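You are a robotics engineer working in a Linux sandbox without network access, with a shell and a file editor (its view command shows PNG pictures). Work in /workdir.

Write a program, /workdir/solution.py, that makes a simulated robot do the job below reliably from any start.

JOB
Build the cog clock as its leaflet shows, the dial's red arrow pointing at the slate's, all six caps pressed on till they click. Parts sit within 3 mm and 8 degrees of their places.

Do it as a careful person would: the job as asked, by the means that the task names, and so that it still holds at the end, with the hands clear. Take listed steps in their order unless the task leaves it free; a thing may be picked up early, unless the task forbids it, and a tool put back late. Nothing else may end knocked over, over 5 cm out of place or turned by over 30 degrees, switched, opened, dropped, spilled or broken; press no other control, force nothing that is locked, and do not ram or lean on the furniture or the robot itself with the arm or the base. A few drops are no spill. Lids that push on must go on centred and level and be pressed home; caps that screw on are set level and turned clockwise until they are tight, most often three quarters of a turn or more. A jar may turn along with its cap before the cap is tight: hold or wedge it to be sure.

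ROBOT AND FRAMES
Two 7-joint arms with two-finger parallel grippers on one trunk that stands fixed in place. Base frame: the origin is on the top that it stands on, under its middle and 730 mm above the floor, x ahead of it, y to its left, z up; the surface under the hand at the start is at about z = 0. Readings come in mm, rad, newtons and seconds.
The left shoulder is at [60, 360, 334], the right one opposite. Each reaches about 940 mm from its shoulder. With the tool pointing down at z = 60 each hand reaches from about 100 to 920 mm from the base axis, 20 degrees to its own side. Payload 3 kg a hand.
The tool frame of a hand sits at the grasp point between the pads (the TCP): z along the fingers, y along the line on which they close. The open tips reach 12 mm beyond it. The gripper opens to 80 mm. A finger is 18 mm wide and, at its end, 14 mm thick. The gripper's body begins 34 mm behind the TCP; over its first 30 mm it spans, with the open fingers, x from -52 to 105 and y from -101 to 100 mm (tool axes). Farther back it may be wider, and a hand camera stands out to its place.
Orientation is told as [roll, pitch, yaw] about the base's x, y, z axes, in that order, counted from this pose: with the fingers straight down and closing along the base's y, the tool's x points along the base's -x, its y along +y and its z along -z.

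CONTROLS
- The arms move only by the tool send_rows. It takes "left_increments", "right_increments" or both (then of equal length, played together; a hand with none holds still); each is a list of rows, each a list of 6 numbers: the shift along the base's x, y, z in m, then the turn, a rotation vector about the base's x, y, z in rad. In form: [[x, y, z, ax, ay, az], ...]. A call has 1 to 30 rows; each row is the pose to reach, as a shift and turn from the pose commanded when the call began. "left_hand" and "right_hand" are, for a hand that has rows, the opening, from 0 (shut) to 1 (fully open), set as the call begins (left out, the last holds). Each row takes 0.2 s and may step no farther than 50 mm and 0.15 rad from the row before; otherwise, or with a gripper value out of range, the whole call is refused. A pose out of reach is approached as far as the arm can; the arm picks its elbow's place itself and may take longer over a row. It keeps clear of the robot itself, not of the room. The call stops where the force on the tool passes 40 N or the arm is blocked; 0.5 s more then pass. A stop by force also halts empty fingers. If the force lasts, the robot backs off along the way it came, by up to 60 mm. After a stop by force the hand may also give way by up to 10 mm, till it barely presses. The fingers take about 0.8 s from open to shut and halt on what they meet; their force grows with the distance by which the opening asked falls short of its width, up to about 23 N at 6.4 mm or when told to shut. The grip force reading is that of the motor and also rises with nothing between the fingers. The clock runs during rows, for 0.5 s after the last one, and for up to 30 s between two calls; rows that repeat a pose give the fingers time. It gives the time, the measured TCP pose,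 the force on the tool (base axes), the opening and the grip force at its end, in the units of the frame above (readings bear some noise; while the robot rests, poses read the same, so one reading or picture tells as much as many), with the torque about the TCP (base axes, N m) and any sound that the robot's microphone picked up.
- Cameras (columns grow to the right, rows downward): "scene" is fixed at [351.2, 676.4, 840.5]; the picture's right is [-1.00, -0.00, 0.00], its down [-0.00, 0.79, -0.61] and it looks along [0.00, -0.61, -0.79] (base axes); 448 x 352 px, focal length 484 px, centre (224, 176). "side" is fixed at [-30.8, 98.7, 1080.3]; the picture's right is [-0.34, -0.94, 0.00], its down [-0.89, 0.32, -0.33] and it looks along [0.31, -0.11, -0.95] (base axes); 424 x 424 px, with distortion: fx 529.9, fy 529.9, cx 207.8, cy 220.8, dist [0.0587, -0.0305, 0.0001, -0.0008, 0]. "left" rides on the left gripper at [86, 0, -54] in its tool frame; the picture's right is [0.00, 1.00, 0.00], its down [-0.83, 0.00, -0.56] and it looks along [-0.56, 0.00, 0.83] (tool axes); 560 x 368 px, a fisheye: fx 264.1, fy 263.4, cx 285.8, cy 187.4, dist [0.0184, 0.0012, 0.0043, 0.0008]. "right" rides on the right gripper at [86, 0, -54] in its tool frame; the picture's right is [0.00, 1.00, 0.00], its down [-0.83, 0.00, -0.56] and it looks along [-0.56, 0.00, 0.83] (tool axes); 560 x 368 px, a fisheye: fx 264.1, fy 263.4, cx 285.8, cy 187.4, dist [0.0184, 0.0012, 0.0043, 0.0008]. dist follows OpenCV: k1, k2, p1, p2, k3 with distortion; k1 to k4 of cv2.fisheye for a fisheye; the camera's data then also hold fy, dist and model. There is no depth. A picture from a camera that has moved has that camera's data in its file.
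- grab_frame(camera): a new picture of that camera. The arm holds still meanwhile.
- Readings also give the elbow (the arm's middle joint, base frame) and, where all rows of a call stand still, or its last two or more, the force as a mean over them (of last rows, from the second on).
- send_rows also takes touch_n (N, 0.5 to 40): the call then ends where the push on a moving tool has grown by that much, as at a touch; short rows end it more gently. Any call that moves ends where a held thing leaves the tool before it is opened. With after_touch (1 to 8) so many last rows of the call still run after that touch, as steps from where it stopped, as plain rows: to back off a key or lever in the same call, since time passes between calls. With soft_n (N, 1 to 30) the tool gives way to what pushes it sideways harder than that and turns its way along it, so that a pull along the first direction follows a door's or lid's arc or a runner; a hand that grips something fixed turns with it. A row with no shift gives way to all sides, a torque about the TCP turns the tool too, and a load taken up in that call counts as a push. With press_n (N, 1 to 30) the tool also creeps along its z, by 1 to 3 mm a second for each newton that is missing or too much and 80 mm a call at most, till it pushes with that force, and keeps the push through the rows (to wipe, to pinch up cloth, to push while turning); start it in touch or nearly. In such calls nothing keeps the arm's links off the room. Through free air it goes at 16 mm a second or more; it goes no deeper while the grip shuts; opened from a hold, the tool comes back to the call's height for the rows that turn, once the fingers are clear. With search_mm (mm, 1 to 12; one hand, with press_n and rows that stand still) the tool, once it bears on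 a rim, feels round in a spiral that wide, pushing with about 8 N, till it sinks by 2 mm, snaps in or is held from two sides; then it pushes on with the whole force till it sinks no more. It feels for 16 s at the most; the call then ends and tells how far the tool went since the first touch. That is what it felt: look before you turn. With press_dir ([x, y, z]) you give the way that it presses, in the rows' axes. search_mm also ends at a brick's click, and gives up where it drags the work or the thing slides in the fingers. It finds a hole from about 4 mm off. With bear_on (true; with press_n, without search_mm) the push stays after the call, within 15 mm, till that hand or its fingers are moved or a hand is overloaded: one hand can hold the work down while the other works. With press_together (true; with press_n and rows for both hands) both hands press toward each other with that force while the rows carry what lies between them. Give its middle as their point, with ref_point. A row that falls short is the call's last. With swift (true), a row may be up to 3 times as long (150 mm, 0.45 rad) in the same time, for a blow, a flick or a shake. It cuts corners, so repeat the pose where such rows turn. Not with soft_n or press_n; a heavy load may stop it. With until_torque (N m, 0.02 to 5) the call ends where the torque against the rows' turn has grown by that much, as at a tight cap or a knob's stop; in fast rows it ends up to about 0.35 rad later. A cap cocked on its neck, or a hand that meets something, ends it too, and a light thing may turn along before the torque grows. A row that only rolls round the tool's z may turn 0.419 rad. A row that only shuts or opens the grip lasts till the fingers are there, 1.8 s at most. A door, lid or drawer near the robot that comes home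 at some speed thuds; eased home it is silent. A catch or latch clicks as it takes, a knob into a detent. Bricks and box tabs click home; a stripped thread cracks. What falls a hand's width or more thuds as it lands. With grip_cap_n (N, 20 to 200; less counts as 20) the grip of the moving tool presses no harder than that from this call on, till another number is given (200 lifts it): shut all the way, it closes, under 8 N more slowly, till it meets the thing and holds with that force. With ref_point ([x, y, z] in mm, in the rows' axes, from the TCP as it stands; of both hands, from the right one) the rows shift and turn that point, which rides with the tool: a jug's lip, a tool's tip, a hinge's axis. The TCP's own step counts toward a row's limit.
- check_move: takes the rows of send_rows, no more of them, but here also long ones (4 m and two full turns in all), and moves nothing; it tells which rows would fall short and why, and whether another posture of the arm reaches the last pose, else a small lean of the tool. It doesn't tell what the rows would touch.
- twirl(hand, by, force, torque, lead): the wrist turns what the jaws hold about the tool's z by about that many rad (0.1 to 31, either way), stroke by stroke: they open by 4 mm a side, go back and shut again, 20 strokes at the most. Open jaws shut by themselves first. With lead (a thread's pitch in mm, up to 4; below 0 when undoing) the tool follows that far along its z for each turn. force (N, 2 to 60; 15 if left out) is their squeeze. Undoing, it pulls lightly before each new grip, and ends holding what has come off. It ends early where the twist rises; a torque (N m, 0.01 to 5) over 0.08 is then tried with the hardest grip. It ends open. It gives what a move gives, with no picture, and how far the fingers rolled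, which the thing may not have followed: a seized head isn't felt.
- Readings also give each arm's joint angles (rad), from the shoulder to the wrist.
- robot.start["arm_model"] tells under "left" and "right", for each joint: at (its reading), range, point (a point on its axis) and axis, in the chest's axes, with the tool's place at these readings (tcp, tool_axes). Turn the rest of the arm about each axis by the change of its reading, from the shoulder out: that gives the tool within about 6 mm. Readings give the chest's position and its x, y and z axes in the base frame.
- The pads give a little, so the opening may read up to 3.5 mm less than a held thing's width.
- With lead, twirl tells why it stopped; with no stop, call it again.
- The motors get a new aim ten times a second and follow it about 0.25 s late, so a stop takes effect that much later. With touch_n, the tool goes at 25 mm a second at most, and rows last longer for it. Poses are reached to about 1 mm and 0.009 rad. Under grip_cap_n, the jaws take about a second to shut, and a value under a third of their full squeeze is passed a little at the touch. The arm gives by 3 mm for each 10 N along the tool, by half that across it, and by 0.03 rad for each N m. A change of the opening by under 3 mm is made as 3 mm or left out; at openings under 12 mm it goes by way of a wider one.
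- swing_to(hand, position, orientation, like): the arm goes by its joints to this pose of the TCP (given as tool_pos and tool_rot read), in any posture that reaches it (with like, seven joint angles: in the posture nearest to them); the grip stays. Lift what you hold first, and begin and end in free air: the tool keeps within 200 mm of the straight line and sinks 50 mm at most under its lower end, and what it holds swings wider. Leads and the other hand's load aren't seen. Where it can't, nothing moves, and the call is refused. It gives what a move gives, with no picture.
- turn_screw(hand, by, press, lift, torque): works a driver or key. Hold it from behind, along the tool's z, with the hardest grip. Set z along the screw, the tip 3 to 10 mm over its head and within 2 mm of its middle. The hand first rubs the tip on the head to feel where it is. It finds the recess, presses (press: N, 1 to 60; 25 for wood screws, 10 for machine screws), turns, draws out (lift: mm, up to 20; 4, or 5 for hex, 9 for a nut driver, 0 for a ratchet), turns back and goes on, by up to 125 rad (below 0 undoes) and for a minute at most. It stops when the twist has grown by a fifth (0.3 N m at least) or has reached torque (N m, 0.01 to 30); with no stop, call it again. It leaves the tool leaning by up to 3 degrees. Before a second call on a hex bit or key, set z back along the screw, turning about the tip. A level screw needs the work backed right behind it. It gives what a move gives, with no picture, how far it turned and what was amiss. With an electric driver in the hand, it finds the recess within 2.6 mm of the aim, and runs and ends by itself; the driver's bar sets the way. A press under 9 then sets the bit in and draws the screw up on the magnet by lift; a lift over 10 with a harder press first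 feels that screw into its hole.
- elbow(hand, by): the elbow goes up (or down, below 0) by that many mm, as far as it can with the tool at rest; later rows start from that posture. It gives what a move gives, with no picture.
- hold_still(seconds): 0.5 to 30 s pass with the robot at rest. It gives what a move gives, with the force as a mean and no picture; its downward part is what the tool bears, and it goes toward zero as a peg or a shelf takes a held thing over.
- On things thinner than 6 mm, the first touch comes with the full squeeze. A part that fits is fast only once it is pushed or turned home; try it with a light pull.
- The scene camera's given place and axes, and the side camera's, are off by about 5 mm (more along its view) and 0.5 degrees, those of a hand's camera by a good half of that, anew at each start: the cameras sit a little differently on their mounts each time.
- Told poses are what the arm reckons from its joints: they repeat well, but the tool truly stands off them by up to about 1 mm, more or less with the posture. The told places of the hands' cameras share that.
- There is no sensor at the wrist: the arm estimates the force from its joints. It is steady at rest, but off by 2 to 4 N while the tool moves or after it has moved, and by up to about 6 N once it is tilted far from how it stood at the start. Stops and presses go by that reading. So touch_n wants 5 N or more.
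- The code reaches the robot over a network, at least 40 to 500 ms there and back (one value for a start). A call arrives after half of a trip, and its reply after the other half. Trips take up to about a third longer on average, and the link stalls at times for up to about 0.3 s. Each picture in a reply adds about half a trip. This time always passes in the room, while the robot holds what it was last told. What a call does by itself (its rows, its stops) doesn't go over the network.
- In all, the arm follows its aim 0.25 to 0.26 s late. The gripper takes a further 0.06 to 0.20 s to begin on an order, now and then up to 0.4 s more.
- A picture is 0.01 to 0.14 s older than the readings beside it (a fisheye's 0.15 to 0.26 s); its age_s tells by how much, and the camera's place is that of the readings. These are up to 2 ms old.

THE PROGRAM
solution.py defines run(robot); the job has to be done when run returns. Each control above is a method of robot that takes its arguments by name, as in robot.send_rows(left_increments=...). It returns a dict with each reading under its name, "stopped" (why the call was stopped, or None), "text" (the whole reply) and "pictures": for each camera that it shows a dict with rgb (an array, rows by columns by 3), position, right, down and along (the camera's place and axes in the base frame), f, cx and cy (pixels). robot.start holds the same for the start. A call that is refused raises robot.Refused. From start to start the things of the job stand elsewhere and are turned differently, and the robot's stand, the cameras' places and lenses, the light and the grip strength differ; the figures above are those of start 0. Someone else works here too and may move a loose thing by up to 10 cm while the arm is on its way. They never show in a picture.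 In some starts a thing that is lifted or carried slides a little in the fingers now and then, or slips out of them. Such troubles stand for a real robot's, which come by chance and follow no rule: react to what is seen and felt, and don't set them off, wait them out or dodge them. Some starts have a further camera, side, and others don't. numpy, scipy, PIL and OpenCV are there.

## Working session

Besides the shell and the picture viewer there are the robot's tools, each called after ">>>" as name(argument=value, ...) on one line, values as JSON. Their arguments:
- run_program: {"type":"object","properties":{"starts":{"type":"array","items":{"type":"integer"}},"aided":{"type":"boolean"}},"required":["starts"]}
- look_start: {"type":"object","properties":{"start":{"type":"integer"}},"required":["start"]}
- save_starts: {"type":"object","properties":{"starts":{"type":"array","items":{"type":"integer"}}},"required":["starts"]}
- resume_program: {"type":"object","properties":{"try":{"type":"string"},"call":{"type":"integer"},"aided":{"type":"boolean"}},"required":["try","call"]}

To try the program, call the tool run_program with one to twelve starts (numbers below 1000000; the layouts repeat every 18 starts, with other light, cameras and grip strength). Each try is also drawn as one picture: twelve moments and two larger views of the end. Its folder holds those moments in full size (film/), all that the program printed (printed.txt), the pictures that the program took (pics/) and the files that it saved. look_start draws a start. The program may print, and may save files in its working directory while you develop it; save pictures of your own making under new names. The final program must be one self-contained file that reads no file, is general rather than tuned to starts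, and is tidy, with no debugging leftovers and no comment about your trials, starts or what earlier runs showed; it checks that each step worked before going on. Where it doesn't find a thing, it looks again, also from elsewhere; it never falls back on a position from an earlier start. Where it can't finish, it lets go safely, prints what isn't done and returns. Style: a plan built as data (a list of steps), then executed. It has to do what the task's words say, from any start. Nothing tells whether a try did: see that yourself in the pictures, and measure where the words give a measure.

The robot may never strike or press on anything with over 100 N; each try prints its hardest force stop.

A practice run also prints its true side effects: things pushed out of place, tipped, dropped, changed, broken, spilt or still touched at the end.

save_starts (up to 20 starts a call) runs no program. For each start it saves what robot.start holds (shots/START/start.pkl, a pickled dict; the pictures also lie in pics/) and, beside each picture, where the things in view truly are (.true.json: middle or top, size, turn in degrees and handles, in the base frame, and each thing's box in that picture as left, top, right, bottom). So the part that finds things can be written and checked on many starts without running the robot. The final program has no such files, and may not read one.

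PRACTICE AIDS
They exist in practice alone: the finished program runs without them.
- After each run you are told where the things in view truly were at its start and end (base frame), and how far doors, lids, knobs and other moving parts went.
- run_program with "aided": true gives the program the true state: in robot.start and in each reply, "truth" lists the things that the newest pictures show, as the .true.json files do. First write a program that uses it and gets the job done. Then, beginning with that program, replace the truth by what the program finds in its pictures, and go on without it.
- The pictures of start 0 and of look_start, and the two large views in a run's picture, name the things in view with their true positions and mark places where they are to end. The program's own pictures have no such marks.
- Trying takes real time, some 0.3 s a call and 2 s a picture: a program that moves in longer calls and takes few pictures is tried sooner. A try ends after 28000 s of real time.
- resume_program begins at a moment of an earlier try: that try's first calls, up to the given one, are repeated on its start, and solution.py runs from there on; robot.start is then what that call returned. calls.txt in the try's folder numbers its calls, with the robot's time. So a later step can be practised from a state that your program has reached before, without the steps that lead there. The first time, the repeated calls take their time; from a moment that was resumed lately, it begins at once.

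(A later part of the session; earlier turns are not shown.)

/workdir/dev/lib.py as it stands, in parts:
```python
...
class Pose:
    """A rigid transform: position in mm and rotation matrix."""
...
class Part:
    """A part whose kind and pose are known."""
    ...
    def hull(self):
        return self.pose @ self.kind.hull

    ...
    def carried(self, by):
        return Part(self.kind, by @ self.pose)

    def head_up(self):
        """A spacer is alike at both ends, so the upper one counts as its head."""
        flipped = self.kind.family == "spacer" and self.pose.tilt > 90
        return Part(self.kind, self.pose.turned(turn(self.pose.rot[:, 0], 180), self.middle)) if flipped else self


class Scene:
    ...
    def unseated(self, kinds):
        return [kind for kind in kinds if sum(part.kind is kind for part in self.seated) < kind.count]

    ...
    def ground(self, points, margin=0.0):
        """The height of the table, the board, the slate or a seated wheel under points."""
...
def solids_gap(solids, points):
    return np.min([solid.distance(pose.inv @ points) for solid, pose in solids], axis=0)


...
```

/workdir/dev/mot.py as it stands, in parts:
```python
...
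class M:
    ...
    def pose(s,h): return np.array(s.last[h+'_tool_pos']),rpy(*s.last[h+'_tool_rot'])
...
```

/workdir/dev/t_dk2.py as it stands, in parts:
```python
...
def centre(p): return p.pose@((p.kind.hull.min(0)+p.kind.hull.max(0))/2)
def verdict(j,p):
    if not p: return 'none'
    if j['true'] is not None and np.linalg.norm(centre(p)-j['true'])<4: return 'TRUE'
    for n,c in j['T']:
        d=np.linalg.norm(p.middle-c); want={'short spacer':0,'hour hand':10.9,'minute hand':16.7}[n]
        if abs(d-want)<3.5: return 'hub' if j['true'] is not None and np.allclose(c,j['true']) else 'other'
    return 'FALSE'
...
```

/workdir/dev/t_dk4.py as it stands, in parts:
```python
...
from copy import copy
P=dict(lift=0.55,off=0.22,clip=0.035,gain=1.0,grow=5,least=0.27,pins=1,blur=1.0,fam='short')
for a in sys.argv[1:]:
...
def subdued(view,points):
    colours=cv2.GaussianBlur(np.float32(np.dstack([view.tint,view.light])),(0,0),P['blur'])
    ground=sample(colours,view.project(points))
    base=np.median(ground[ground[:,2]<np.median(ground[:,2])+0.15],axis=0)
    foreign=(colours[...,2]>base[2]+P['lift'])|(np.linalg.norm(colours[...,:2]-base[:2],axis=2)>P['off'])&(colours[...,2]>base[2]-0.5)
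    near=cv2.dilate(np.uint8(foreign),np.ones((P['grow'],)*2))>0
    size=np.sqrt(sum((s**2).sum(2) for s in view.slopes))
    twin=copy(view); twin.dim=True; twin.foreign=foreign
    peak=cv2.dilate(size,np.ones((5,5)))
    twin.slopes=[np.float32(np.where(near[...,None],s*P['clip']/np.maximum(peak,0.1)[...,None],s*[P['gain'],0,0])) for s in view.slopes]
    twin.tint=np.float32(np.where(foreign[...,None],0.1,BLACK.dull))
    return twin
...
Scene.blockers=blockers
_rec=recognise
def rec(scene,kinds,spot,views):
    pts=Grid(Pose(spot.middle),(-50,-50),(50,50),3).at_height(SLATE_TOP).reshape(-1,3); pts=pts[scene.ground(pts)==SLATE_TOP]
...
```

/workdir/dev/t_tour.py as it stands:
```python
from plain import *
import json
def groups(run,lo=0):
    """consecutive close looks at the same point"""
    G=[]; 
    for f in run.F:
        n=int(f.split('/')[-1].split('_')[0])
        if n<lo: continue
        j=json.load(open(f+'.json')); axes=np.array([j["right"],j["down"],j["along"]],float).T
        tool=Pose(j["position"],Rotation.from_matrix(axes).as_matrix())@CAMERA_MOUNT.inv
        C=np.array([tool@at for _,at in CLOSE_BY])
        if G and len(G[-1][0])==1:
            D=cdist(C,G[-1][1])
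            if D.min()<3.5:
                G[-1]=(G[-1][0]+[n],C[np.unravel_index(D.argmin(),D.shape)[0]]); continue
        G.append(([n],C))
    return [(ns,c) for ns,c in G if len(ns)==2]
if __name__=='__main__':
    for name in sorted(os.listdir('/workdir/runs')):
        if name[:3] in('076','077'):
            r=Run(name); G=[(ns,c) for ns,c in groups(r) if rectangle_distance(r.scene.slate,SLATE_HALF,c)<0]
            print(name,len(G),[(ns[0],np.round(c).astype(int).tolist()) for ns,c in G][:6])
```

View /workdir/view/a.png

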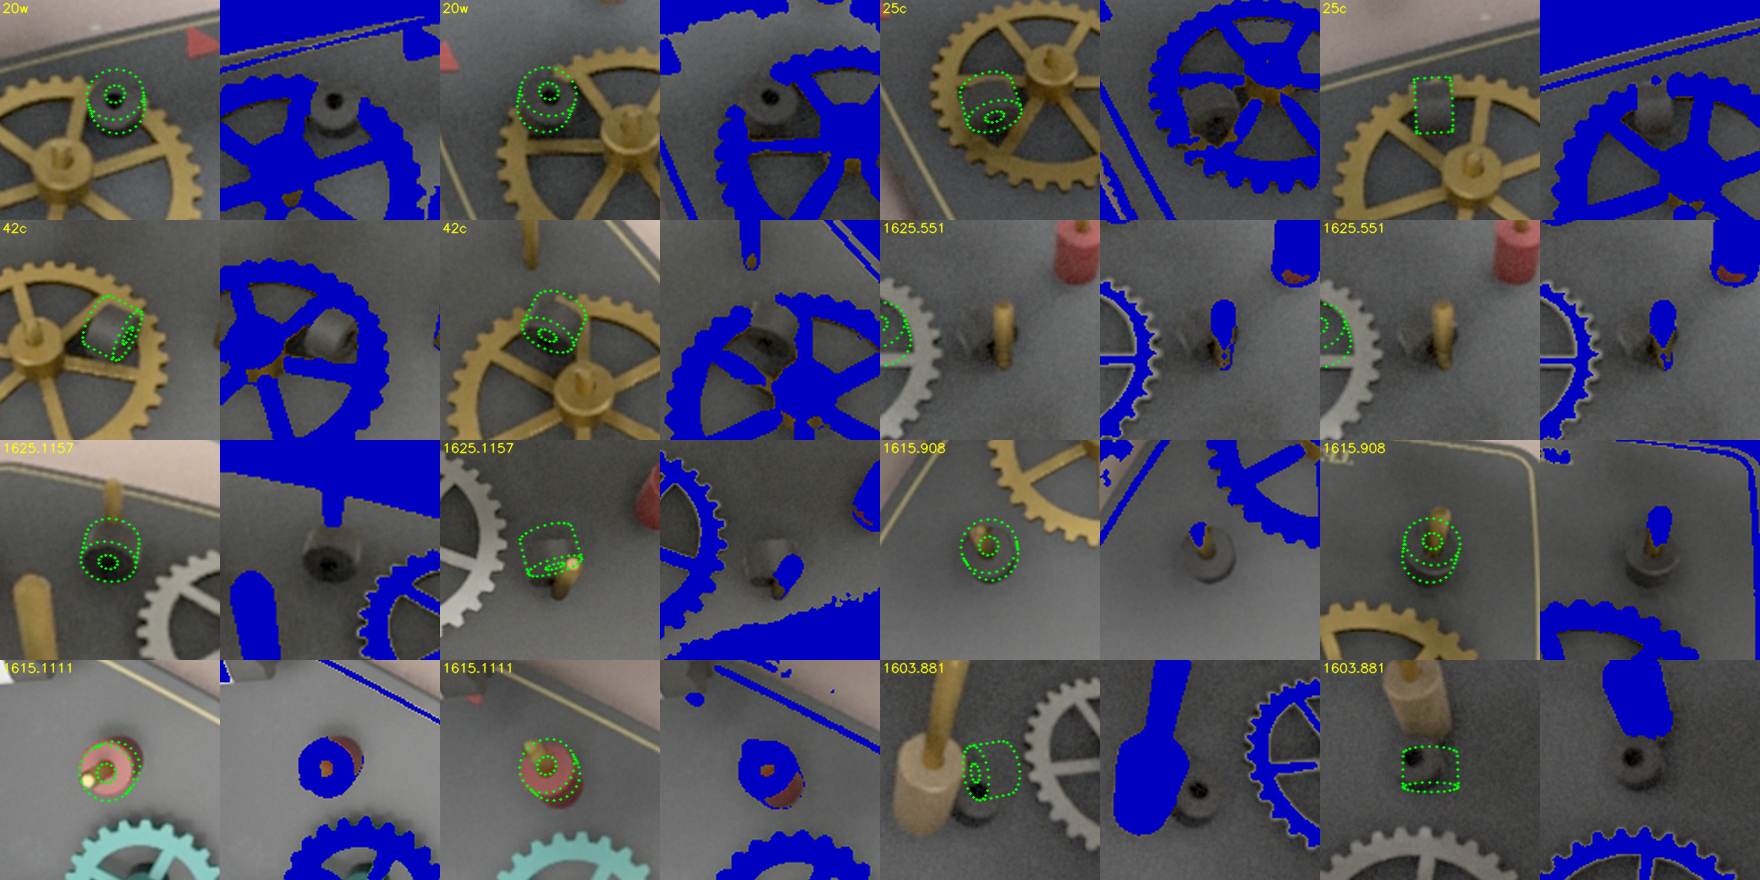

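```bash
cd /workdir/dev && python - <<'EOF'
s=open('t_dk4.py').read()
s=s.replace("foreign=(colours[...,2]>base[2]+P['lift'])|","level=np.maximum(base[2],cv2.morphologyEx(colours[...,2],cv2.MORPH_OPEN,np.ones((P['open'],)*2))) if P['open'] else base[2]\n    foreign=(colours[...,2]>level+P['lift'])|")
s=s.replace("lift=0.55,off=0.22,clip=0.035,gain=1.0","lift=0.38,off=0.22,clip=0.05,gain=1.3,open=41,floor=0.5").replace("base[2]-0.5","base[2]-P['floor']")
s=s.replace("_rec=recognise\n",'''def _rec(scene, kinds, spot, views):
    for search in resting_fits, propped_fits:
        found = []
        for kind in scene.unseated(kinds):
            for fit in search(scene, kind, spot, views):
                part = Part(kind, fit.pose)
                sunk = np.max(scene.ground(part.hull, -4) - part.hull[:, 2], initial=0)
                solids=[(s,o.pose) for o in scene.built for s in o.kind.shape.solids]
                if sunk < 4 and solids_gap(solids,part.pose@np.outer((0,1,2),kind.core)).min()>-2:
                    found.append((fit.net, part.carried(Pose(sunk * Z)).head_up()))
        if found:
            return max(found, key=lambda entry: entry[0])
    return 0, None
''')
open('t_dk4.py','w').write(s)
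s=open('t_dk2.py').read()
s=s.replace("np.linalg.norm(centre(p)-j['true'])<4","np.linalg.norm((centre(p)-j['true'])*[1,1,0.6])<4")
open('t_dk2.py','w').write(s)
EOF
python t_dk4.py "fam=short hour minut" | sed -E 's/TRUE ([0-9]+)( [^ ]+){22}/TRUE \1 …/'
```

```text
short
   TRUE 39 … 20w:24/54 23c:46/47 1603.859:45/45 1603.424:42/42 1625.1041:40/40 1625.1202:37/37 1c:13/28 20c:21/26 11w:41/25 11c:11/22 1w:11/16 1625.551:10/10 26c:8/5 25c:-7/-17 25w:-13/-22 42w:-22/-37 42c:-22/-38
   FALSE 11 1625.1157:-2/-2 1615.908:-11/-11 1603.881:-22/-22 1625.975:-23/-23 1615.975:-25/-25 1625.999:-25/-25 1625.1114:-27/-27 1615.1058:-28/-28 1615.1014:-32/-32 1625.1063:-36/-36 1625.1029:-36/-36
hour 
   TRUE 10 21c:79/133 35c:85/132 39w:-24/116 31c:63/109 21w:71/91 39c:78/86 6w:4/61 6c:33/48 2c:-8/4 43w:-19/-42
   other 1 43c:-37/-54
   none 3 9c:-23/0 27c:0/0 27w:-43/0
minut
   TRUE 11 18c:171/246 10w:86/154 40c:91/146 44c:74/146 7c:107/143 3w:76/130 10c:119/113 3c:77/113 14c:107/109 40w:56/107 7w:25/76
   hub 1 22w:-2/-23
   other 3 22c:20/20 14w:39/16 28w:-4/-26
   none 4 18w:0/0 28c:0/0 32c:0/0 32w:0/0
time 4.2 8.1
```

```bash
cd /workdir/dev && for a in "clip=0.09" "clip=0.07 floor=0.9 off=0.3" "clip=0.07 grow=3 blur=0.7 off=0.3"; do echo "== $a"; python t_dk4.py $a | sed -E 's/TRUE ([0-9]+)( [^ ]+){25}/TRUE \1 …/'; done
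```

```text
== clip=0.09
short
   TRUE 39 … 12c:55/57 23c:47/50 1603.859:49/49 1603.424:47/47 1625.1202:41/41 1625.1041:39/39 11w:45/39 11c:16/25 26c:16/15 1625.551:14/14 25c:9/6 25w:0/-6 42w:-7/-40 42c:-7/-48
   other 1 1625.1157:-1/-1
   FALSE 14 1615.950:-9/-9 1615.1072:-10/-10 1615.908:-11/-11 1625.975:-14/-14 1615.935:-20/-20 1615.975:-22/-22 1625.999:-22/-22 1625.1114:-23/-23 1625.1073:-24/-24 1603.881:-25/-25 1615.1014:-27/-27 1615.1058:-28/-28 1625.1063:-33/-33 1625.1029:-39/-39
time 3.7 5.9
== clip=0.07 floor=0.9 off=0.3
short
   TRUE 37 … 20c:35/48 1603.424:46/46 1625.1202:40/40 11w:45/35 1625.1041:33/33 1w:17/23 11c:14/21 26c:12/11 25c:0/-4 42w:-18/-7 25w:-6/-7 42c:-12/-61
   FALSE 14 20w*:21/9 1625.1157:-1/-1 1625.551*:-14/-14 1625.975:-18/-18 1615.950:-20/-20 1615.975:-21/-21 1625.999:-22/-22 1603.881:-23/-23 1625.1114:-24/-24 1615.1072:-25/-25 1615.935:-27/-27 1615.879:-30/-30 1615.1058:-32/-32 1625.1063:-35/-35
time 3.6 6.0
== clip=0.07 grow=3 blur=0.7 off=0.3
short
   TRUE 38 … 12c:55/57 1603.859:53/53 1603.424:49/49 1625.1202:44/44 1c:29/44 1625.1041:41/41 1w:28/40 11c:30/34 25c:19/27 26c:23/22 25w:16/14 42w:4/-2 42c:6/-38
   other 1 1625.1157:3/3
   FALSE 19 1625.551*:1/1 1625.999:-19/-19 1615.950:-19/-19 1615.1072:-19/-19 1615.879:-20/-20 1625.1114:-21/-21 1603.881:-22/-22 1615.894:-22/-22 1625.1073:-24/-24 1615.975:-24/-24 1615.1014:-25/-25 1615.935:-27/-27 1625.1015:-30/-30 1615.1058:-33/-33 1615.921:-34/-34 1625.989:-34/-34 1625.1063:-35/-35 1625.1029:-35/-35 1625.975:-45/-45
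time 3.5 5.7
```

```bash
cd /workdir && ls dev/src && wc -l dev/src/*.py && cat dev/t_dk4.py
```

```text
10_geometry.py
20_shapes.py
25_catalogue.py
30_vision.py
40_linkage.py
50_scene.py
55_recognition.py
60_room.py
65_grasps.py
70_robot.py
75_handler.py
80_builder.py
90_plan.py
   136 dev/src/10_geometry.py
    78 dev/src/20_shapes.py
   148 dev/src/25_catalogue.py
   294 dev/src/30_vision.py
   210 dev/src/40_linkage.py
   285 dev/src/50_scene.py
   113 dev/src/55_recognition.py
   217 dev/src/60_room.py
   137 dev/src/65_grasps.py
   148 dev/src/70_robot.py
   207 dev/src/75_handler.py
   306 dev/src/80_builder.py
    38 dev/src/90_plan.py
  2317 total
import t_dk2
from t_dk2 import *
from copy import copy
P=dict(lift=0.38,off=0.22,clip=0.05,gain=1.3,open=41,floor=0.5,grow=5,least=0.27,pins=1,blur=1.0,fam='short')
for a in sys.argv[1:]:
    k,v=a.split('='); P[k]=type(P[k])(v)
def subdued(view,points):
    colours=cv2.GaussianBlur(np.float32(np.dstack([view.tint,view.light])),(0,0),P['blur'])
    ground=sample(colours,view.project(points))
    base=np.median(ground[ground[:,2]<np.median(ground[:,2])+0.15],axis=0)
    level=np.maximum(base[2],cv2.morphologyEx(colours[...,2],cv2.MORPH_OPEN,np.ones((P['open'],)*2))) if P['open'] else base[2]
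    foreign=(colours[...,2]>level+P['lift'])|(np.linalg.norm(colours[...,:2]-base[:2],axis=2)>P['off'])&(colours[...,2]>base[2]-P['floor'])
    near=cv2.dilate(np.uint8(foreign),np.ones((P['grow'],)*2))>0
    size=np.sqrt(sum((s**2).sum(2) for s in view.slopes))
    twin=copy(view); twin.dim=True; twin.foreign=foreign
    peak=cv2.dilate(size,np.ones((5,5)))
    twin.slopes=[np.float32(np.where(near[...,None],s*P['clip']/np.maximum(peak,0.1)[...,None],s*[P['gain'],0,0])) for s in view.slopes]
    twin.tint=np.float32(np.where(foreign[...,None],0.1,BLACK.dull))
    return twin
_ev=Trace.evidence
def evidence(s,*a):
    if getattr(s.view,'dim',0): s.colour=replace(s.colour,dark=False)
    return _ev(s,*a)
Trace.evidence=evidence
PIN_SOLIDS=[Shape().prism(circle(2.8,8)+(x,y),0,h).solids[0] for x,y,h in PINS.values()]
_bl=Scene.blockers
def blockers(s,places=None): return _bl(s,places)+[(p,s.slate) for p in PIN_SOLIDS if P['pins']]
Scene.blockers=blockers
def _rec(scene, kinds, spot, views):
    for search in resting_fits, propped_fits:
        found = []
        for kind in scene.unseated(kinds):
            for fit in search(scene, kind, spot, views):
                part = Part(kind, fit.pose)
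                sunk = np.max(scene.ground(part.hull, -4) - part.hull[:, 2], initial=0)
                solids=[(s,o.pose) for o in scene.built for s in o.kind.shape.solids]
                if sunk < 4 and solids_gap(solids,part.pose@np.outer((0,1,2),kind.core)).min()>-2:
                    found.append((fit.net, part.carried(Pose(sunk * Z)).head_up()))
        if found:
            return max(found, key=lambda entry: entry[0])
    return 0, None
def rec(scene,kinds,spot,views):
    pts=Grid(Pose(spot.middle),(-50,-50),(50,50),3).at_height(SLATE_TOP).reshape(-1,3); pts=pts[scene.ground(pts)==SLATE_TOP]
    return _rec(scene,kinds,spot,[subdued(v,pts[v.sees(pts,scene.blockers())]) for v in views])
t_dk2.recognise=rec
if __name__=='__main__': evaluate(lambda j:j['name'][:5] in P['fam'])
```

```bash
cd /workdir && cat dev/src/55_recognition.py
```

```text
# ---------------------------------------------------------------- telling parts and their poses


def resting_turns(kind):
    """The rotations at which the round body of a part may rest on level ground."""
    if kind in DISCS:
        yaws = np.arange(0, kind.period, 12) if kind.family == "wheel" else [0]
        return [turn(Z, yaw) @ turn(X, flip) for yaw in yaws for flip in (0, 180)]
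    lying = [turn(Z, yaw) @ turn(X, 90) for yaw in range(0, 360 if kind.family == "cap" else 180, 20)]
    return [np.eye(3), *lying] + [turn(X, 180)] * (kind.family == "cap")


def settled(kind, rot, middle, ground):
    """The pose at which a part, turned so and with its hub over the middle, touches the ground."""
    pose = Pose(middle - rot @ kind.core, rot)
    hull = pose @ kind.hull
    return pose.shifted(Z * np.max(ground(hull) - hull[:, 2]))


def part_fit(kind, pose, views, ways, blockers=(), play=0.8, doubt=0.0):
    return Fit(kind.shape, pose, views, ways, blockers, None if kind.family == "dial" else kind.colour, play, doubt)


def fringe(kind, spot):
    """Points around a spot, on whose ground a part there may rest."""
    return spot.middle + np.c_[np.vstack([circle(kind.reach + 6), circle(spot.spread)]), np.zeros(48)]


def body_fits(scene, kind, spot, views):
    """The best fits of a part without its blade: flat on each level nearby, or leaning on a step between two."""
    middle, around = spot.middle, fringe(kind, spot)
    levels, uphill = np.unique(scene.ground(around)), (around - middle).T @ scene.ground(around)
    body = replace(kind, shape=hub(kind.hub, kind.height), hull=drum(kind.hub, 0, kind.height)) if kind.family == "hand" else kind
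    flat = [(settled(body, rot, middle, lambda _: level), FLAT, 0.02 * (rot[2, 2] < 0.9))
            for level in levels for rot in resting_turns(kind)]
    leans = [turn(np.cross(uphill, Z), degrees) for degrees in ((10, 20) if kind in DISCS else (15, 30, 45)) if len(levels) > 1]
    leaning = [(settled(body, lean @ rot, middle, lambda _: level), FREE, 0.05)
               for level in levels[:-1] for lean in leans for rot in resting_turns(kind) if rot[2, 2] > 0 or kind in SMALL]
    fits = [part_fit(body, pose, views, ways, scene.blockers(), doubt=doubt).seek(spot.spread)
            for pose, ways, doubt in flat + leaning]
    return best((fit.refine(4, 3, 3, 2).judge() for fit in best(fits, 12)), 4)


def spun_fits(kind, fit):
    """The best fits of a part among all its turns about the axis that a fit has found."""
    flips = [np.eye(3)] + [turn(X, 180)] * (kind.family == "hand")
    poses = [fit.pose.turned(fit.pose.rot @ turn(Z, yaw) @ flip @ fit.pose.rot.T, fit.pose @ kind.core)
             for yaw in range(0, 360, 6) for flip in flips]
    fits = best((part_fit(kind, pose, fit.views[-1:], fit.ways, fit.blockers).judge(2.5) for pose in poses), 3)
    return [part_fit(kind, spun.pose, fit.views, fit.ways, fit.blockers, doubt=fit.doubt).refine(5, 4, 3, 2).judge()
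            for spun in fits]


def pin_fit(kind, pose, views, blockers, play=0.8):
    """A fit of a part that can only slide along its pin and turn about it."""
    return part_fit(kind.tinged, pose, views, freedom([0.4 * X, 0.4 * Y, 3 * Z], [8 * Z] if kind.period else []), blockers, play)


def threaded_fits(scene, kind, spot, views):
    """The good fits of a part that has come to rest on a pin near the spot. A bare hub looks much like a cap."""
    poses = [Pose(scene.ledge(top), turn(Z, yaw)) for top in scene.pins_near(spot.middle, spot.spread)
             for yaw in np.arange(0, kind.period or 1, 6)]
    fits = best((pin_fit(kind, pose, views, scene.blockers()).judge(2.5) for pose in poses), 4)
    least = {"cap": 0.53, "spacer": 0.26}.get(kind.family, 0.35)
    return [fit for fit in fits if fit.refine(6, 4, 3, 2, 2).judge().share > least]


def resting_fits(scene, kind, spot, views):
    """The good fits of a part that lies about flat, or sits on a pin."""
    fits = body_fits(scene, kind, spot, views)
    if kind.period == 360:
        fits = [spun for fit in fits[:2] for spun in spun_fits(kind, fit)]
    fits += [part_fit(kind, fit.pose, views, FREE, fit.blockers, doubt=0.05).refine(5, 4, 3, 3, 2, 2).judge()
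             for fit in best(fits, 3)]
    return [fit for fit in fits + threaded_fits(scene, kind, spot, views) if fit.share > (0.27 if kind.colour.dark else 0.38)]


def propped_fits(scene, kind, spot, views):
    """The good fits of a part that leans at any angle, as against a pin. A wheel's spokes are left out at first.

    Caps and dark parts are not sought so: among that many poses, some would fit anywhere.
    """
    if kind.family == "cap" or kind.colour.dark:
        return []
    ring = hub(8, 12).prism(circle(kind.reach - 7.5, 36)[::-1], 0, DISC, convex=False)
    body, blockers = replace(kind, shape=ring) if kind.family == "wheel" else kind, scene.blockers()
    ledges = [scene.ledge(top)[2] for top in scene.pins_near(spot.middle, spot.spread)]
    rots = [turn(Z, yaw) @ turn(X, tilt) for tilt in range(15, 180 if kind in DISCS else 91, 15)
            for yaw in np.linspace(0, 360, round(18 * np.sin(np.radians(tilt))), endpoint=False)]
    poses = [settled(body, rot, spot.middle, lambda _: level)
             for level in np.unique([*scene.ground(fringe(kind, spot)), *ledges]) for rot in rots]
    fits = best((part_fit(body, pose, views, FREE, blockers, doubt=-0.2).seek(spot.spread) for pose in poses), 20)
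    fits = best((fit.refine(8, 6, 4, 3, 3, 2).judge() for fit in fits), 3)
    if kind.period:
        fits = [spun for fit in fits for spun in spun_fits(kind, fit)]
    return [fit for fit in fits if fit.share > 0.48]


def recognise(scene, kinds, spot, views):
    """How well the views bear out a loose part at the spot, and that part or None."""
    for search in resting_fits, propped_fits:
        found = []
        for kind in scene.unseated(kinds):
            for fit in search(scene, kind, spot, views):
                part = Part(kind, fit.pose)
                sunk = np.max(scene.ground(part.hull, -4) - part.hull[:, 2], initial=0)
                if sunk < 4 and all(np.linalg.norm(part.middle - other.middle) > 6 for other in scene.built):
                    found.append((fit.net, part.carried(Pose(sunk * Z)).head_up()))
        if found:
            return max(found, key=lambda entry: entry[0])
    return 0, None
```

```bash
cd /workdir && cat dev/src/30_vision.py dev/src/25_catalogue.py
```

```text
# ---------------------------------------------------------------- pictures

CAMERA_MOUNT = Pose([86, 0, -54], np.c_[Y, [-0.8268, 0, -0.5625], [-0.5625, 0, 0.8268]])
PAD_CORNERS = np.array([[10.7, 8.2, 6.85], [10.1, 8.4, -6.95], [-5.6, 6.95, -7.65]])


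def mirrored_boxes(low, high, opening):
    """A box on one finger, given from the pad's face outward, and its twin on the other finger."""
    low, high = np.add(low, Y * opening / 2), np.add(high, Y * opening / 2)
    return [(low, high), (np.array([low[0], -high[1], low[2]]), np.array([high[0], -low[1], high[2]]))]


def finger_boxes(opening):
    pieces = [([-9, 0, -6], [9, 14, 12]), ([-9, 5, -14], [9, 21, -6]),
              ([-10, 9, -22], [10, 26, -14]), ([-10.5, 3, -34], [10.5, 26.5, -22])]
    return [box for low, high in pieces for box in mirrored_boxes(low, high, opening)]


BODY_BOXES = [(np.array(low), np.array(high)) for low, high in [
    ([-19, -101, -46], [19, 101, -34]), ([-32, -104, -105], [32, 104, -46]), ([-52, -23, -88], [-28, 23, -45]),
    ([20, -15, -105], [105, 15, -61]), ([78, -15, -82], [97, 15, -50]), ([-46, -46, -210], [46, 46, -105])]]


def sample(image, pixels, kind=cv2.INTER_LINEAR):
    pixels = np.ascontiguousarray(pixels, np.float32)
    grid = pixels if pixels.ndim == 3 else pixels[:, None]
    values = cv2.remap(image, grid, None, kind, borderMode=cv2.BORDER_REPLICATE)
    return values if pixels.ndim == 3 else values[:, 0]


class View:
    """A picture from a hand's fisheye camera.

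    The mount is the camera's true place on the tool. Colours are kept as tint (log of red and of blue over
    green), which shadows hardly change, and as light (log of brightness).
    """

    def __init__(self, picture, opening, mount=CAMERA_MOUNT):
        axes = np.array([picture["right"], picture["down"], picture["along"]], float).T
        self.tool = Pose(picture["position"], Rotation.from_matrix(axes).as_matrix()) @ CAMERA_MOUNT.inv
        self.pose = self.tool @ mount
        self.opening, self.mask = opening, None
        self.focal = np.array([picture["f"], picture["fy"]])
        self.centre = np.array([picture["cx"], picture["cy"]])
        self.lens = np.r_[picture["dist"][::-1], 1]
        rgb = np.asarray(picture["rgb"], np.float32)
        self.size = np.array(rgb.shape[1::-1])
        logs = np.log(cv2.GaussianBlur(rgb, (0, 0), 0.7) + 4)
        self.tint = np.dstack([logs[..., 0] - logs[..., 1], logs[..., 2] - logs[..., 1]])
        self.light = logs.mean(axis=2)
        self.slopes = self.colour_slopes(rgb)
        self.blockers = [(Solid.box(*box), self.tool) for box in finger_boxes(opening) + BODY_BOXES[:1]]

    @staticmethod
    def colour_slopes(rgb):
        """Gradients of brightness and of two colour contrasts, relative to the brightness around."""
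        around = cv2.GaussianBlur(rgb, (0, 0), 6.0) + 14
        smooth = cv2.GaussianBlur(rgb, (0, 0), 0.6)
        mix = np.array([[1 / 3, 1 / 3, 1 / 3], [2, -2, 0], [0, -1.4, 1.4]], np.float32)
        return [(cv2.Scharr(smooth, -1, dx, 1 - dx, scale=1 / 32) / around) @ mix.T for dx in (1, 0)]

    def project(self, points):
        q = (np.asarray(points, float) - self.pose.pos) @ self.pose.rot
        r = np.hypot(q[..., 0], q[..., 1]) + 1e-9
        theta = np.arctan2(r, q[..., 2])
        return self.centre + self.focal * q[..., :2] * (theta * np.polyval(self.lens, theta ** 2) / r)[..., None]

    def rays(self, pixels):
        xy = (np.asarray(pixels, float) - self.centre) / self.focal
        bent = np.linalg.norm(xy, axis=-1) + 1e-9
        theta = bent
        for _ in range(6):
            theta = bent / np.polyval(self.lens, theta ** 2)
        return np.concatenate([xy * (np.sin(theta) / bent)[..., None], np.cos(theta)[..., None]], -1) @ self.pose.rot.T

    def on_level(self, pixels, z):
        """Where the rays of these pixels meet the level plane at height z."""
        rays = self.rays(pixels)
        return self.pose.pos + rays * ((z - self.pose.pos[2]) / np.minimum(rays[..., 2], -1e-3))[..., None]

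    @property
    def pixels(self):
        return np.dstack(np.meshgrid(np.arange(self.size[0]), np.arange(self.size[1])))

    def scale(self, point):
        """Pixels to the millimetre at a point."""
        return self.focal[0] / np.linalg.norm(point - self.pose.pos)

    def unhidden(self):
        """The pixels that show the top and not the robot."""
        if self.mask is None:
            coarse = self.pixels[2::4, 2::4]
            seen = self.sees(self.on_level(coarse.reshape(-1, 2), 2), ROBOT_BLOCKERS).reshape(coarse.shape[:2])
            self.mask = cv2.resize(cv2.erode(np.uint8(seen), np.ones((3, 3))), self.size) > 0
        return self.mask

    def board_tint(self):
        """The tints seen where the middle of the work lies; most of these are the board's."""
        ground = self.on_level(self.pixels[::4, ::4], BOARD_TOP)
        middle = (np.abs(ground[..., 0] - 340) < 170) & (np.abs(ground[..., 1]) < 380)
        return self.tint[::4, ::4][self.unhidden()[::4, ::4] & middle]

    def in_frame(self, pixels, border=4):
        inside = np.all((pixels > border) & (pixels < self.size - 1 - border), axis=-1)
        return inside & (np.linalg.norm((pixels - self.centre) / self.focal, axis=-1) < 1.02)

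    def sees(self, points, blockers=()):
        seen = self.in_frame(self.project(points))
        for solid, pose in [*self.blockers, *blockers]:
            back = pose.inv
            seen[seen] = ~solid.hides(back @ points[seen], back @ self.pose.pos)
        return seen


# ---------------------------------------------------------------- fitting a shape to pictures


class Trace:
    """The edges of a shape at a pose that one view should show."""

    STEP = 0.5

    def __init__(self, shape, pose, view, blockers, colour=None):
        eye = pose.inv @ view.pose.pos
        to_eye = unit(eye - shape.points)
        facing_a, facing_b = (shape.face_a * to_eye).sum(1), (shape.face_b * to_eye).sum(1)
        paint = shape.style >= Shape.PAINT
        outline = ((facing_a > 0) != (facing_b > 0)) & ~paint
        crease = (shape.style == Shape.CREASE) & (np.minimum(facing_a, facing_b) > 0.1)
        keep = np.flatnonzero(outline | crease | (paint & (facing_a > 0.2)))
        for solid in shape.solids:
            keep = keep[~solid.hides(shape.points[keep], eye)]
        keep = keep[view.sees(pose @ shape.points[keep], blockers)]
        self.view, self.colour, self.count = view, colour, len(keep)
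        self.style, self.outline, self.paint = shape.style[keep], outline[keep], paint[keep]
        self.firm = self.outline | self.paint
        across = unit(np.cross(to_eye[keep], shape.along[keep]))
        outward = shape.face_b[keep] + shape.face_a[keep] * ~self.paint[:, None]
        self.across = (across * np.where((across * outward).sum(1) < 0, -1, 1)[:, None]) @ pose.rot.T
        self.points = pose @ shape.points[keep]
        self.pixels = view.project(self.points)
        normal = view.project(self.points + self.across) - self.pixels
        self.scale, self.normal = np.linalg.norm(normal, axis=1), unit(normal)[:, None]
        self.length = np.linalg.norm(view.project(self.points + shape.along[keep] @ pose.rot.T) - self.pixels, axis=1)

    def evidence(self, shifts, kind=cv2.INTER_CUBIC):
        """For each piece of edge and each shift in pixels: the strength of a like edge there, and the belief in it."""
        places, normal = self.pixels[:, None] + shifts, self.normal
        gx, gy = (sample(slope, places, kind) for slope in self.view.slopes)
        over, beside = gx * normal[..., :1] + gy * normal[..., 1:], gy * normal[..., :1] - gx * normal[..., 1:]
        strength = np.maximum(np.linalg.norm(over, axis=2) - 0.6 * np.linalg.norm(beside, axis=2), 0)
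        strength[self.paint[:, None] & (over[..., 0] > 0)] = 0
        for style, sign in (Shape.LIGHT_LINE, 1), (Shape.DARK_LINE, -1):
            rows = self.style == style
            if rows.any():
                flanks = [sum(sample(slope, (places + 1.5 * side * normal)[rows], kind)[..., 0] * normal[rows, :, i]
                              for i, slope in enumerate(self.view.slopes)) * -side * sign for side in (-1, 1)]
                strength[rows] = np.sqrt(np.maximum(flanks, 0).prod(axis=0))
        belief = strength ** 2 / (strength ** 2 + 0.04 ** 2)
        if self.colour:
            own = 0.15 + 0.85 * self.colour.likeness(sample(self.view.tint, places - 1.5 * normal))
            if self.colour.dark:
                own = own * np.where(over[..., 0] > 0, 1, 0.3)
            belief[self.outline] *= own[self.outline]
        return strength, belief

    def matches(self, reach):
        """For each piece of edge: how many pixels off its best match within the reach lies, and the trust in that match."""
        offsets = np.arange(-reach, reach + 0.01, self.STEP)
        s, belief = self.evidence(offsets[:, None] * self.normal)
        peak = (s[:, 1:-1] >= s[:, :-2]) & (s[:, 1:-1] > s[:, 2:])
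        merit = peak * belief[:, 1:-1] * np.exp(-0.5 * (offsets[1:-1] / (0.6 * reach)) ** 2)
        rows, best = np.arange(self.count), (merit * s[:, 1:-1] ** 0.3).argmax(axis=1) + 1
        before, top, after = s[rows, best - 1], s[rows, best], s[rows, best + 1]
        fine = np.clip(0.5 * (after - before) / (2 * top - before - after + 1e-9), -0.5, 0.5)
        return offsets[best] + self.STEP * fine, belief[rows, best] * (merit.max(axis=1) > 0)

    def net(self, match, doubt):
        """The length of edge found, less a toll on the length sought that the doubt adds to."""
        weight, toll = self.length * np.where(self.firm, 1, 0.6), np.where(self.firm, 0.4, 0.25) + doubt
        return weight @ match - weight @ toll


def freedom(shifts=(), turns=()):
    """The ways in which a fit may move a pose: each vector's length is the likely shift in mm or turn in degrees."""
    return np.transpose([np.r_[v, 0, 0, 0] for v in shifts] + [np.r_[0, 0, 0, np.radians(v)] for v in turns])


FREE = freedom(5 * np.eye(3), 15 * np.eye(3))
FLAT = freedom([5 * X, 5 * Y], [30 * Z])


class Fit:
    """A shape that is moved, within its freedom, till its edges lie on edges in the views.

    Each view may stand off its told place by the play. Net tells how well the views bear the pose out,
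    share is the part of the outline that was found, and firmness tells how well they fix each of the ways.
    """

    def __init__(self, shape, pose, views, ways=FREE, blockers=(), colour=None, play=0.0, doubt=0.0):
        self.shape, self.pose, self.views, self.ways = shape, pose, views, ways
        self.blockers, self.colour, self.play, self.doubt = blockers, colour, play, doubt
        self.moved = np.zeros(ways.shape[1] + 3 * len(views))
        self.net, self.share, self.firmness = 0.0, 0.0, np.zeros(ways.shape[1])

    def traces(self):
        nudges = self.play * self.moved[self.ways.shape[1]:].reshape(-1, 3)
        traces = [Trace(self.shape, self.pose.shifted(nudge), view, self.blockers, self.colour)
                  for view, nudge in zip(self.views, nudges)]
        return {i: trace for i, trace in enumerate(traces) if trace.count}

    def seek(self, radius):
        """Slides the shape level, by up to the radius in mm, to where the views show most of its edges."""
        steps = np.arange(-radius, radius + 1.0)
        shifts = np.array([(x, y, 0) for x, y in product(steps, steps)])
        score = np.zeros((len(steps), len(steps)), np.float32)
        for trace in self.traces().values():
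            middle = trace.points.mean(axis=0)
            _, belief = trace.evidence(trace.view.project(middle + shifts) - trace.view.project(middle), cv2.INTER_LINEAR)
            own = np.float32(trace.net(belief, self.doubt)).reshape(score.shape)
            score += 0.3 * own + 0.7 * cv2.dilate(own, None)
        self.pose, self.net = self.pose.shifted(shifts[score.argmax()]), score.max()
        return self

    def refine(self, *reaches):
        """One round for each reach, the distance in pixels within which edges are sought."""
        for reach in reaches:
            traces, pivot = self.traces(), self.pose @ self.shape.points.mean(axis=0)
            if not traces:
                break
            slope = np.vstack([t.scale[:, None] * np.c_[np.c_[t.across, np.cross(t.points - pivot, t.across)] @ self.ways,
                               np.kron(np.eye(len(self.views))[i], self.play * t.across)] for i, t in traces.items()])
            offset, trust = np.hstack([trace.matches(reach) for trace in traces.values()])
            trust = trust * np.hstack([t.length * np.where(t.firm, 1, 0.4) for t in traces.values()]) / 8
            step = np.zeros_like(self.moved)
            for width in (reach, reach / 2, reach / 4):
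                weight = trust / (1 + ((offset - slope @ step) / width) ** 2)
                stiffness = np.eye(len(step)) + slope.T @ (slope * weight[:, None])
                step = np.linalg.solve(stiffness, slope.T @ (weight * offset) - self.moved)
            self.moved, self.firmness = self.moved + step, np.diag(stiffness)[:self.ways.shape[1]]
            change = self.ways @ step[:self.ways.shape[1]]
            self.pose = self.pose.turned(Rotation.from_rotvec(change[3:]).as_matrix(), pivot).shifted(change[:3])
        return self

    def judge(self, slack=0.8):
        net = found = sought = 0.0
        for trace in self.traces().values():
            offset, trust = trace.matches(max(2.5, 2 * slack))
            match = trust * np.exp(-0.5 * (offset / slack) ** 2)
            net += trace.net(match, self.doubt)
            found += trace.length[trace.firm] @ match[trace.firm]
            sought += trace.length[trace.firm].sum()
        self.net, self.share = net, found / (sought + 5)
        return self


def best(fits, count):
    return sorted(fits, key=lambda fit: -fit.net)[:count]


def best_fit(fits, *reaches):
    return best((fit.refine(*reaches).judge() for fit in fits), 1)[0]


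def pad_shape(opening):
    """The edges of the dark finger pads that stand out in the hand's own pictures."""
    shape = Shape(1.0)
    for side in (-1, 1):
        tip, heel, far = (PAD_CORNERS + Y * opening / 2) * [1, side, 1]
        inward = -side * Y
        shape.edge(heel + Z, tip - Z, X, inward, Shape.PAINT)
        shape.edge(heel + 1.3 * inward - X, far + X, -Z, inward, Shape.PAINT)
        shape.edge(tip + inward, tip + 6 * inward, X, -Z, Shape.PAINT)
        shape.edge(far + inward, far + 5 * inward, -Z, X, Shape.PAINT)
    return shape


def find_mount(picture, opening):
    """Where the camera truly sits on its hand, judged by where it sees the finger pads."""
    view, pads = View(picture, opening), pad_shape(opening)
    view.blockers = []
    guesses = [view.tool @ Pose(CAMERA_MOUNT.rot @ offset) for offset in product((-4, 0, 4), (-4, 0, 4), (-4, 4))]
    fit = best_fit([Fit(pads, guess, [view], freedom(20 * np.eye(3))) for guess in guesses], 8, 6, 4, 3, 2, 2)
    return CAMERA_MOUNT.shifted(-(view.tool.inv @ fit.pose).pos)


def commonest_tint(tints):
    """The densest cluster among the redder half of these tints."""
    centre = np.median(tints[tints[:, 0] > np.median(tints[:, 0])], axis=0)
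    for _ in range(5):
        centre = tints[np.linalg.norm(tints - centre, axis=1) < 0.05].mean(axis=0)
    return centre


# ---------------------------------------------------------------- the kit

BOARD_TOP, SLATE_TOP = 12.0, 24.0
SLATE_HALF = np.array([118.0, 85.0])
BORE, DISC, BLADE = 2.8, 3.0, 1.5


@dataclass(frozen=True)
class Colour:
    """The tints that a material shows, measured from the board's: a line from dull to full, and a margin."""
    dull: tuple
    full: tuple
    margin: float
    dark: bool = False

    def likeness(self, tint):
        span = np.subtract(self.full, self.dull)
        share = np.clip((tint - self.dull) @ span / (span @ span), 0, 1)
        miss = np.linalg.norm(tint - self.dull - share[..., None] * span, axis=-1)
        return 1 / (1 + (miss / self.margin) ** 4)


BRASS = Colour((0.0, -0.3), (0.25, -1.2), 0.13)
COPPER = Colour((0.25, -0.18), (0.8, -0.55), 0.14)
TEAL = Colour((-0.6, 0.03), (-1.6, 0.1), 0.15)
RED = Colour((0.35, 0.03), (1.3, 0.0), 0.14)
TAN = Colour((0.02, -0.17), (0.2, -0.45), 0.11)
STEEL = Colour((-0.14, 0.04), (-0.22, 0.08), 0.09)
PEARL = Colour((-0.1, -0.03), (-0.2, -0.02), 0.08)
CREAM = Colour((-0.13, -0.06), (-0.17, -0.1), 0.09)
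BLACK = Colour((-0.12, 0.03), (-0.24, 0.06), 0.11, dark=True)


@dataclass(frozen=True, eq=False)
class Kind:
    """A sort of part. Its frame lies in the middle of its foot, with z along the bore."""
    name: str
    family: str
    colour: Colour
    shape: Shape
    hull: np.ndarray
    height: float
    hub: float
    period: float
    count: int = 1

    @property
    def core(self):
        return Z * self.height / 2

    @property
    def faces(self):
        """The colours that it may show from above; the dial has a brass back."""
        return [self.colour] + [BRASS] * (self.family == "dial")

    @property
    def tinged(self):
        """The kind as it may look on a pin, where the parts around cast their colours on it."""
        return replace(self, colour=replace(self.colour, margin=0.3))

    @cached_property
    def reach(self):
        return np.linalg.norm(self.hull[:, :2], axis=1).max()

    @property
    def brim(self):
        """The points of the hull that stand out from the hub."""
        return self.hull[np.linalg.norm(self.hull[:, :2], axis=1) > self.hub + 0.5]


def drum(radius, low, high, spacing=3.0):
    """Points on the side of a cylinder."""
    ring = circle(radius, max(16, round(2 * np.pi * radius / spacing)))
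    return np.vstack([np.c_[ring, [z] * len(ring)] for z in np.linspace(low, high, round((high - low) / spacing) + 1)])


def disc(radius):
    return np.vstack([drum(r, 0, DISC) for r in np.arange(radius, 9, -4)])


def hub(radius, height):
    return Shape().prism(circle(radius), 0, height).paint(circle(BORE, 12), height).paint(circle(BORE, 12), 0, -Z)


def wheel(name, colour, diameter, spokes):
    shape, rim, pitch = hub(8, 12), diameter / 2 - 7.5, 2 * np.pi / spokes
    for k in range(spokes):
        arc = np.linspace((k + 1) * pitch - np.arcsin(2 / rim), k * pitch + np.arcsin(2 / rim), round(rim * pitch / 4))
        t, r = np.r_[(k + 0.5) * pitch, arc], np.r_[2 / np.sin(pitch / 2), [rim] * len(arc)]
        shape.prism(np.c_[r * np.cos(t), r * np.sin(t)], 0, DISC, convex=False)
    return Kind(name, "wheel", colour, shape, np.vstack([drum(8, 0, 12), disc(diameter / 2)]), 12, 8, 360 / spokes)


def dial():
    shape = hub(8, 12).prism(circle(44, 48), 0, DISC).paint(circle(40, 48), DISC, style=Shape.DARK_LINE)
    shape.paint([(-5.8, 13.2), (5.8, 13.2), (0, 24.5)], DISC)
    return Kind("dial", "dial", CREAM, shape, np.vstack([drum(8, 0, 12), disc(44)]), 12, 8, 360)


def spacer(name, colour, height, count=1):
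    return Kind(name, "spacer", colour, hub(7.9, height), drum(8, 0, height), height, 8, 0, count)


def cap():
    shape = Shape().stack(circle(8.05), [(1, 0), (1, 7.5), (0.93, 9.2), (0.72, 10.7), (0.41, 11.6), (0.05, 12)])
    return Kind("cap", "cap", PEARL, shape.paint(circle(BORE, 12), 0, -Z), drum(8, 0, 12), 12, 8, 0, 6)


def clock_hand(name, length, width):
    blade = np.array([(-1.6, 5), (1.6, 5), (width / 2, 0.67 * length), (0, length), (-width / 2, 0.67 * length)])
    shape = hub(7.5, 9).prism(blade, 0, BLADE)
    rim = np.vstack([np.linspace(a, b, 9) for a, b in zip(blade[1:], np.roll(blade, -1, axis=0)[1:])])
    hull = np.vstack([drum(7.5, 0, 9), *(np.c_[rim, [z] * len(rim)] for z in (0, BLADE))])
    return Kind(name, "hand", BLACK, shape, hull, 9, 7.5, 360)


KINDS = {kind.name: kind for kind in [
    wheel("big steel wheel", STEEL, 69, 5), wheel("big brass wheel", BRASS, 75, 6), wheel("teal wheel", TEAL, 53, 4),
    wheel("copper wheel", COPPER, 55, 5), wheel("small brass wheel", BRASS, 45, 3), dial(), cap(),
    spacer("tall spacer", TAN, 30), spacer("middle spacer", RED, 20), spacer("short spacer", BLACK, 10, 2),
    clock_hand("hour hand", 29.3, 9.3), clock_hand("minute hand", 41, 6.9)]}
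DISCS = [kind for kind in KINDS.values() if kind.family in ("wheel", "dial")]
SMALL = [kind for kind in KINDS.values() if kind not in DISCS]

# The slate's pins: x, y and height in the slate's frame, whose y points along the red arrow.
PINS = {"centre": (0, 0, 68), "lower right": (62, -34, 20), "upper left": (-64, 30, 20),
        "right": (78, 17, 30), "left": (-76, -24, 30), "upper right": (50, 52, 40)}


def rounded(half, radius):
    corner = circle(radius, 16)
    return np.vstack([corner[np.arange(4 * k, 4 * k + 5) % 16] + (np.array(half) - radius) * sign
                      for k, sign in enumerate([(1, 1), (-1, 1), (-1, -1), (1, -1)])])


def slate_shape():
    border, arrow = rounded((111.1, 78.15), 9), [(-8.5, 62.3), (0, 77.5), (8.5, 62.3)]
    shape = Shape(3.0).paint(border, 0, style=Shape.LIGHT_LINE).paint(arrow, 0)
    for x, y, height in PINS.values():
        for u in circle(2.5, 16):
            faces = [turn(Z, half) @ [*unit(u), 0] for half in (-11.25, 11.25)]
            shape.edge([x + u[0], y + u[1], 3], [x + u[0], y + u[1], height - 5], *faces, Shape.SMOOTH)
    return shape


SLATE = slate_shape()
```

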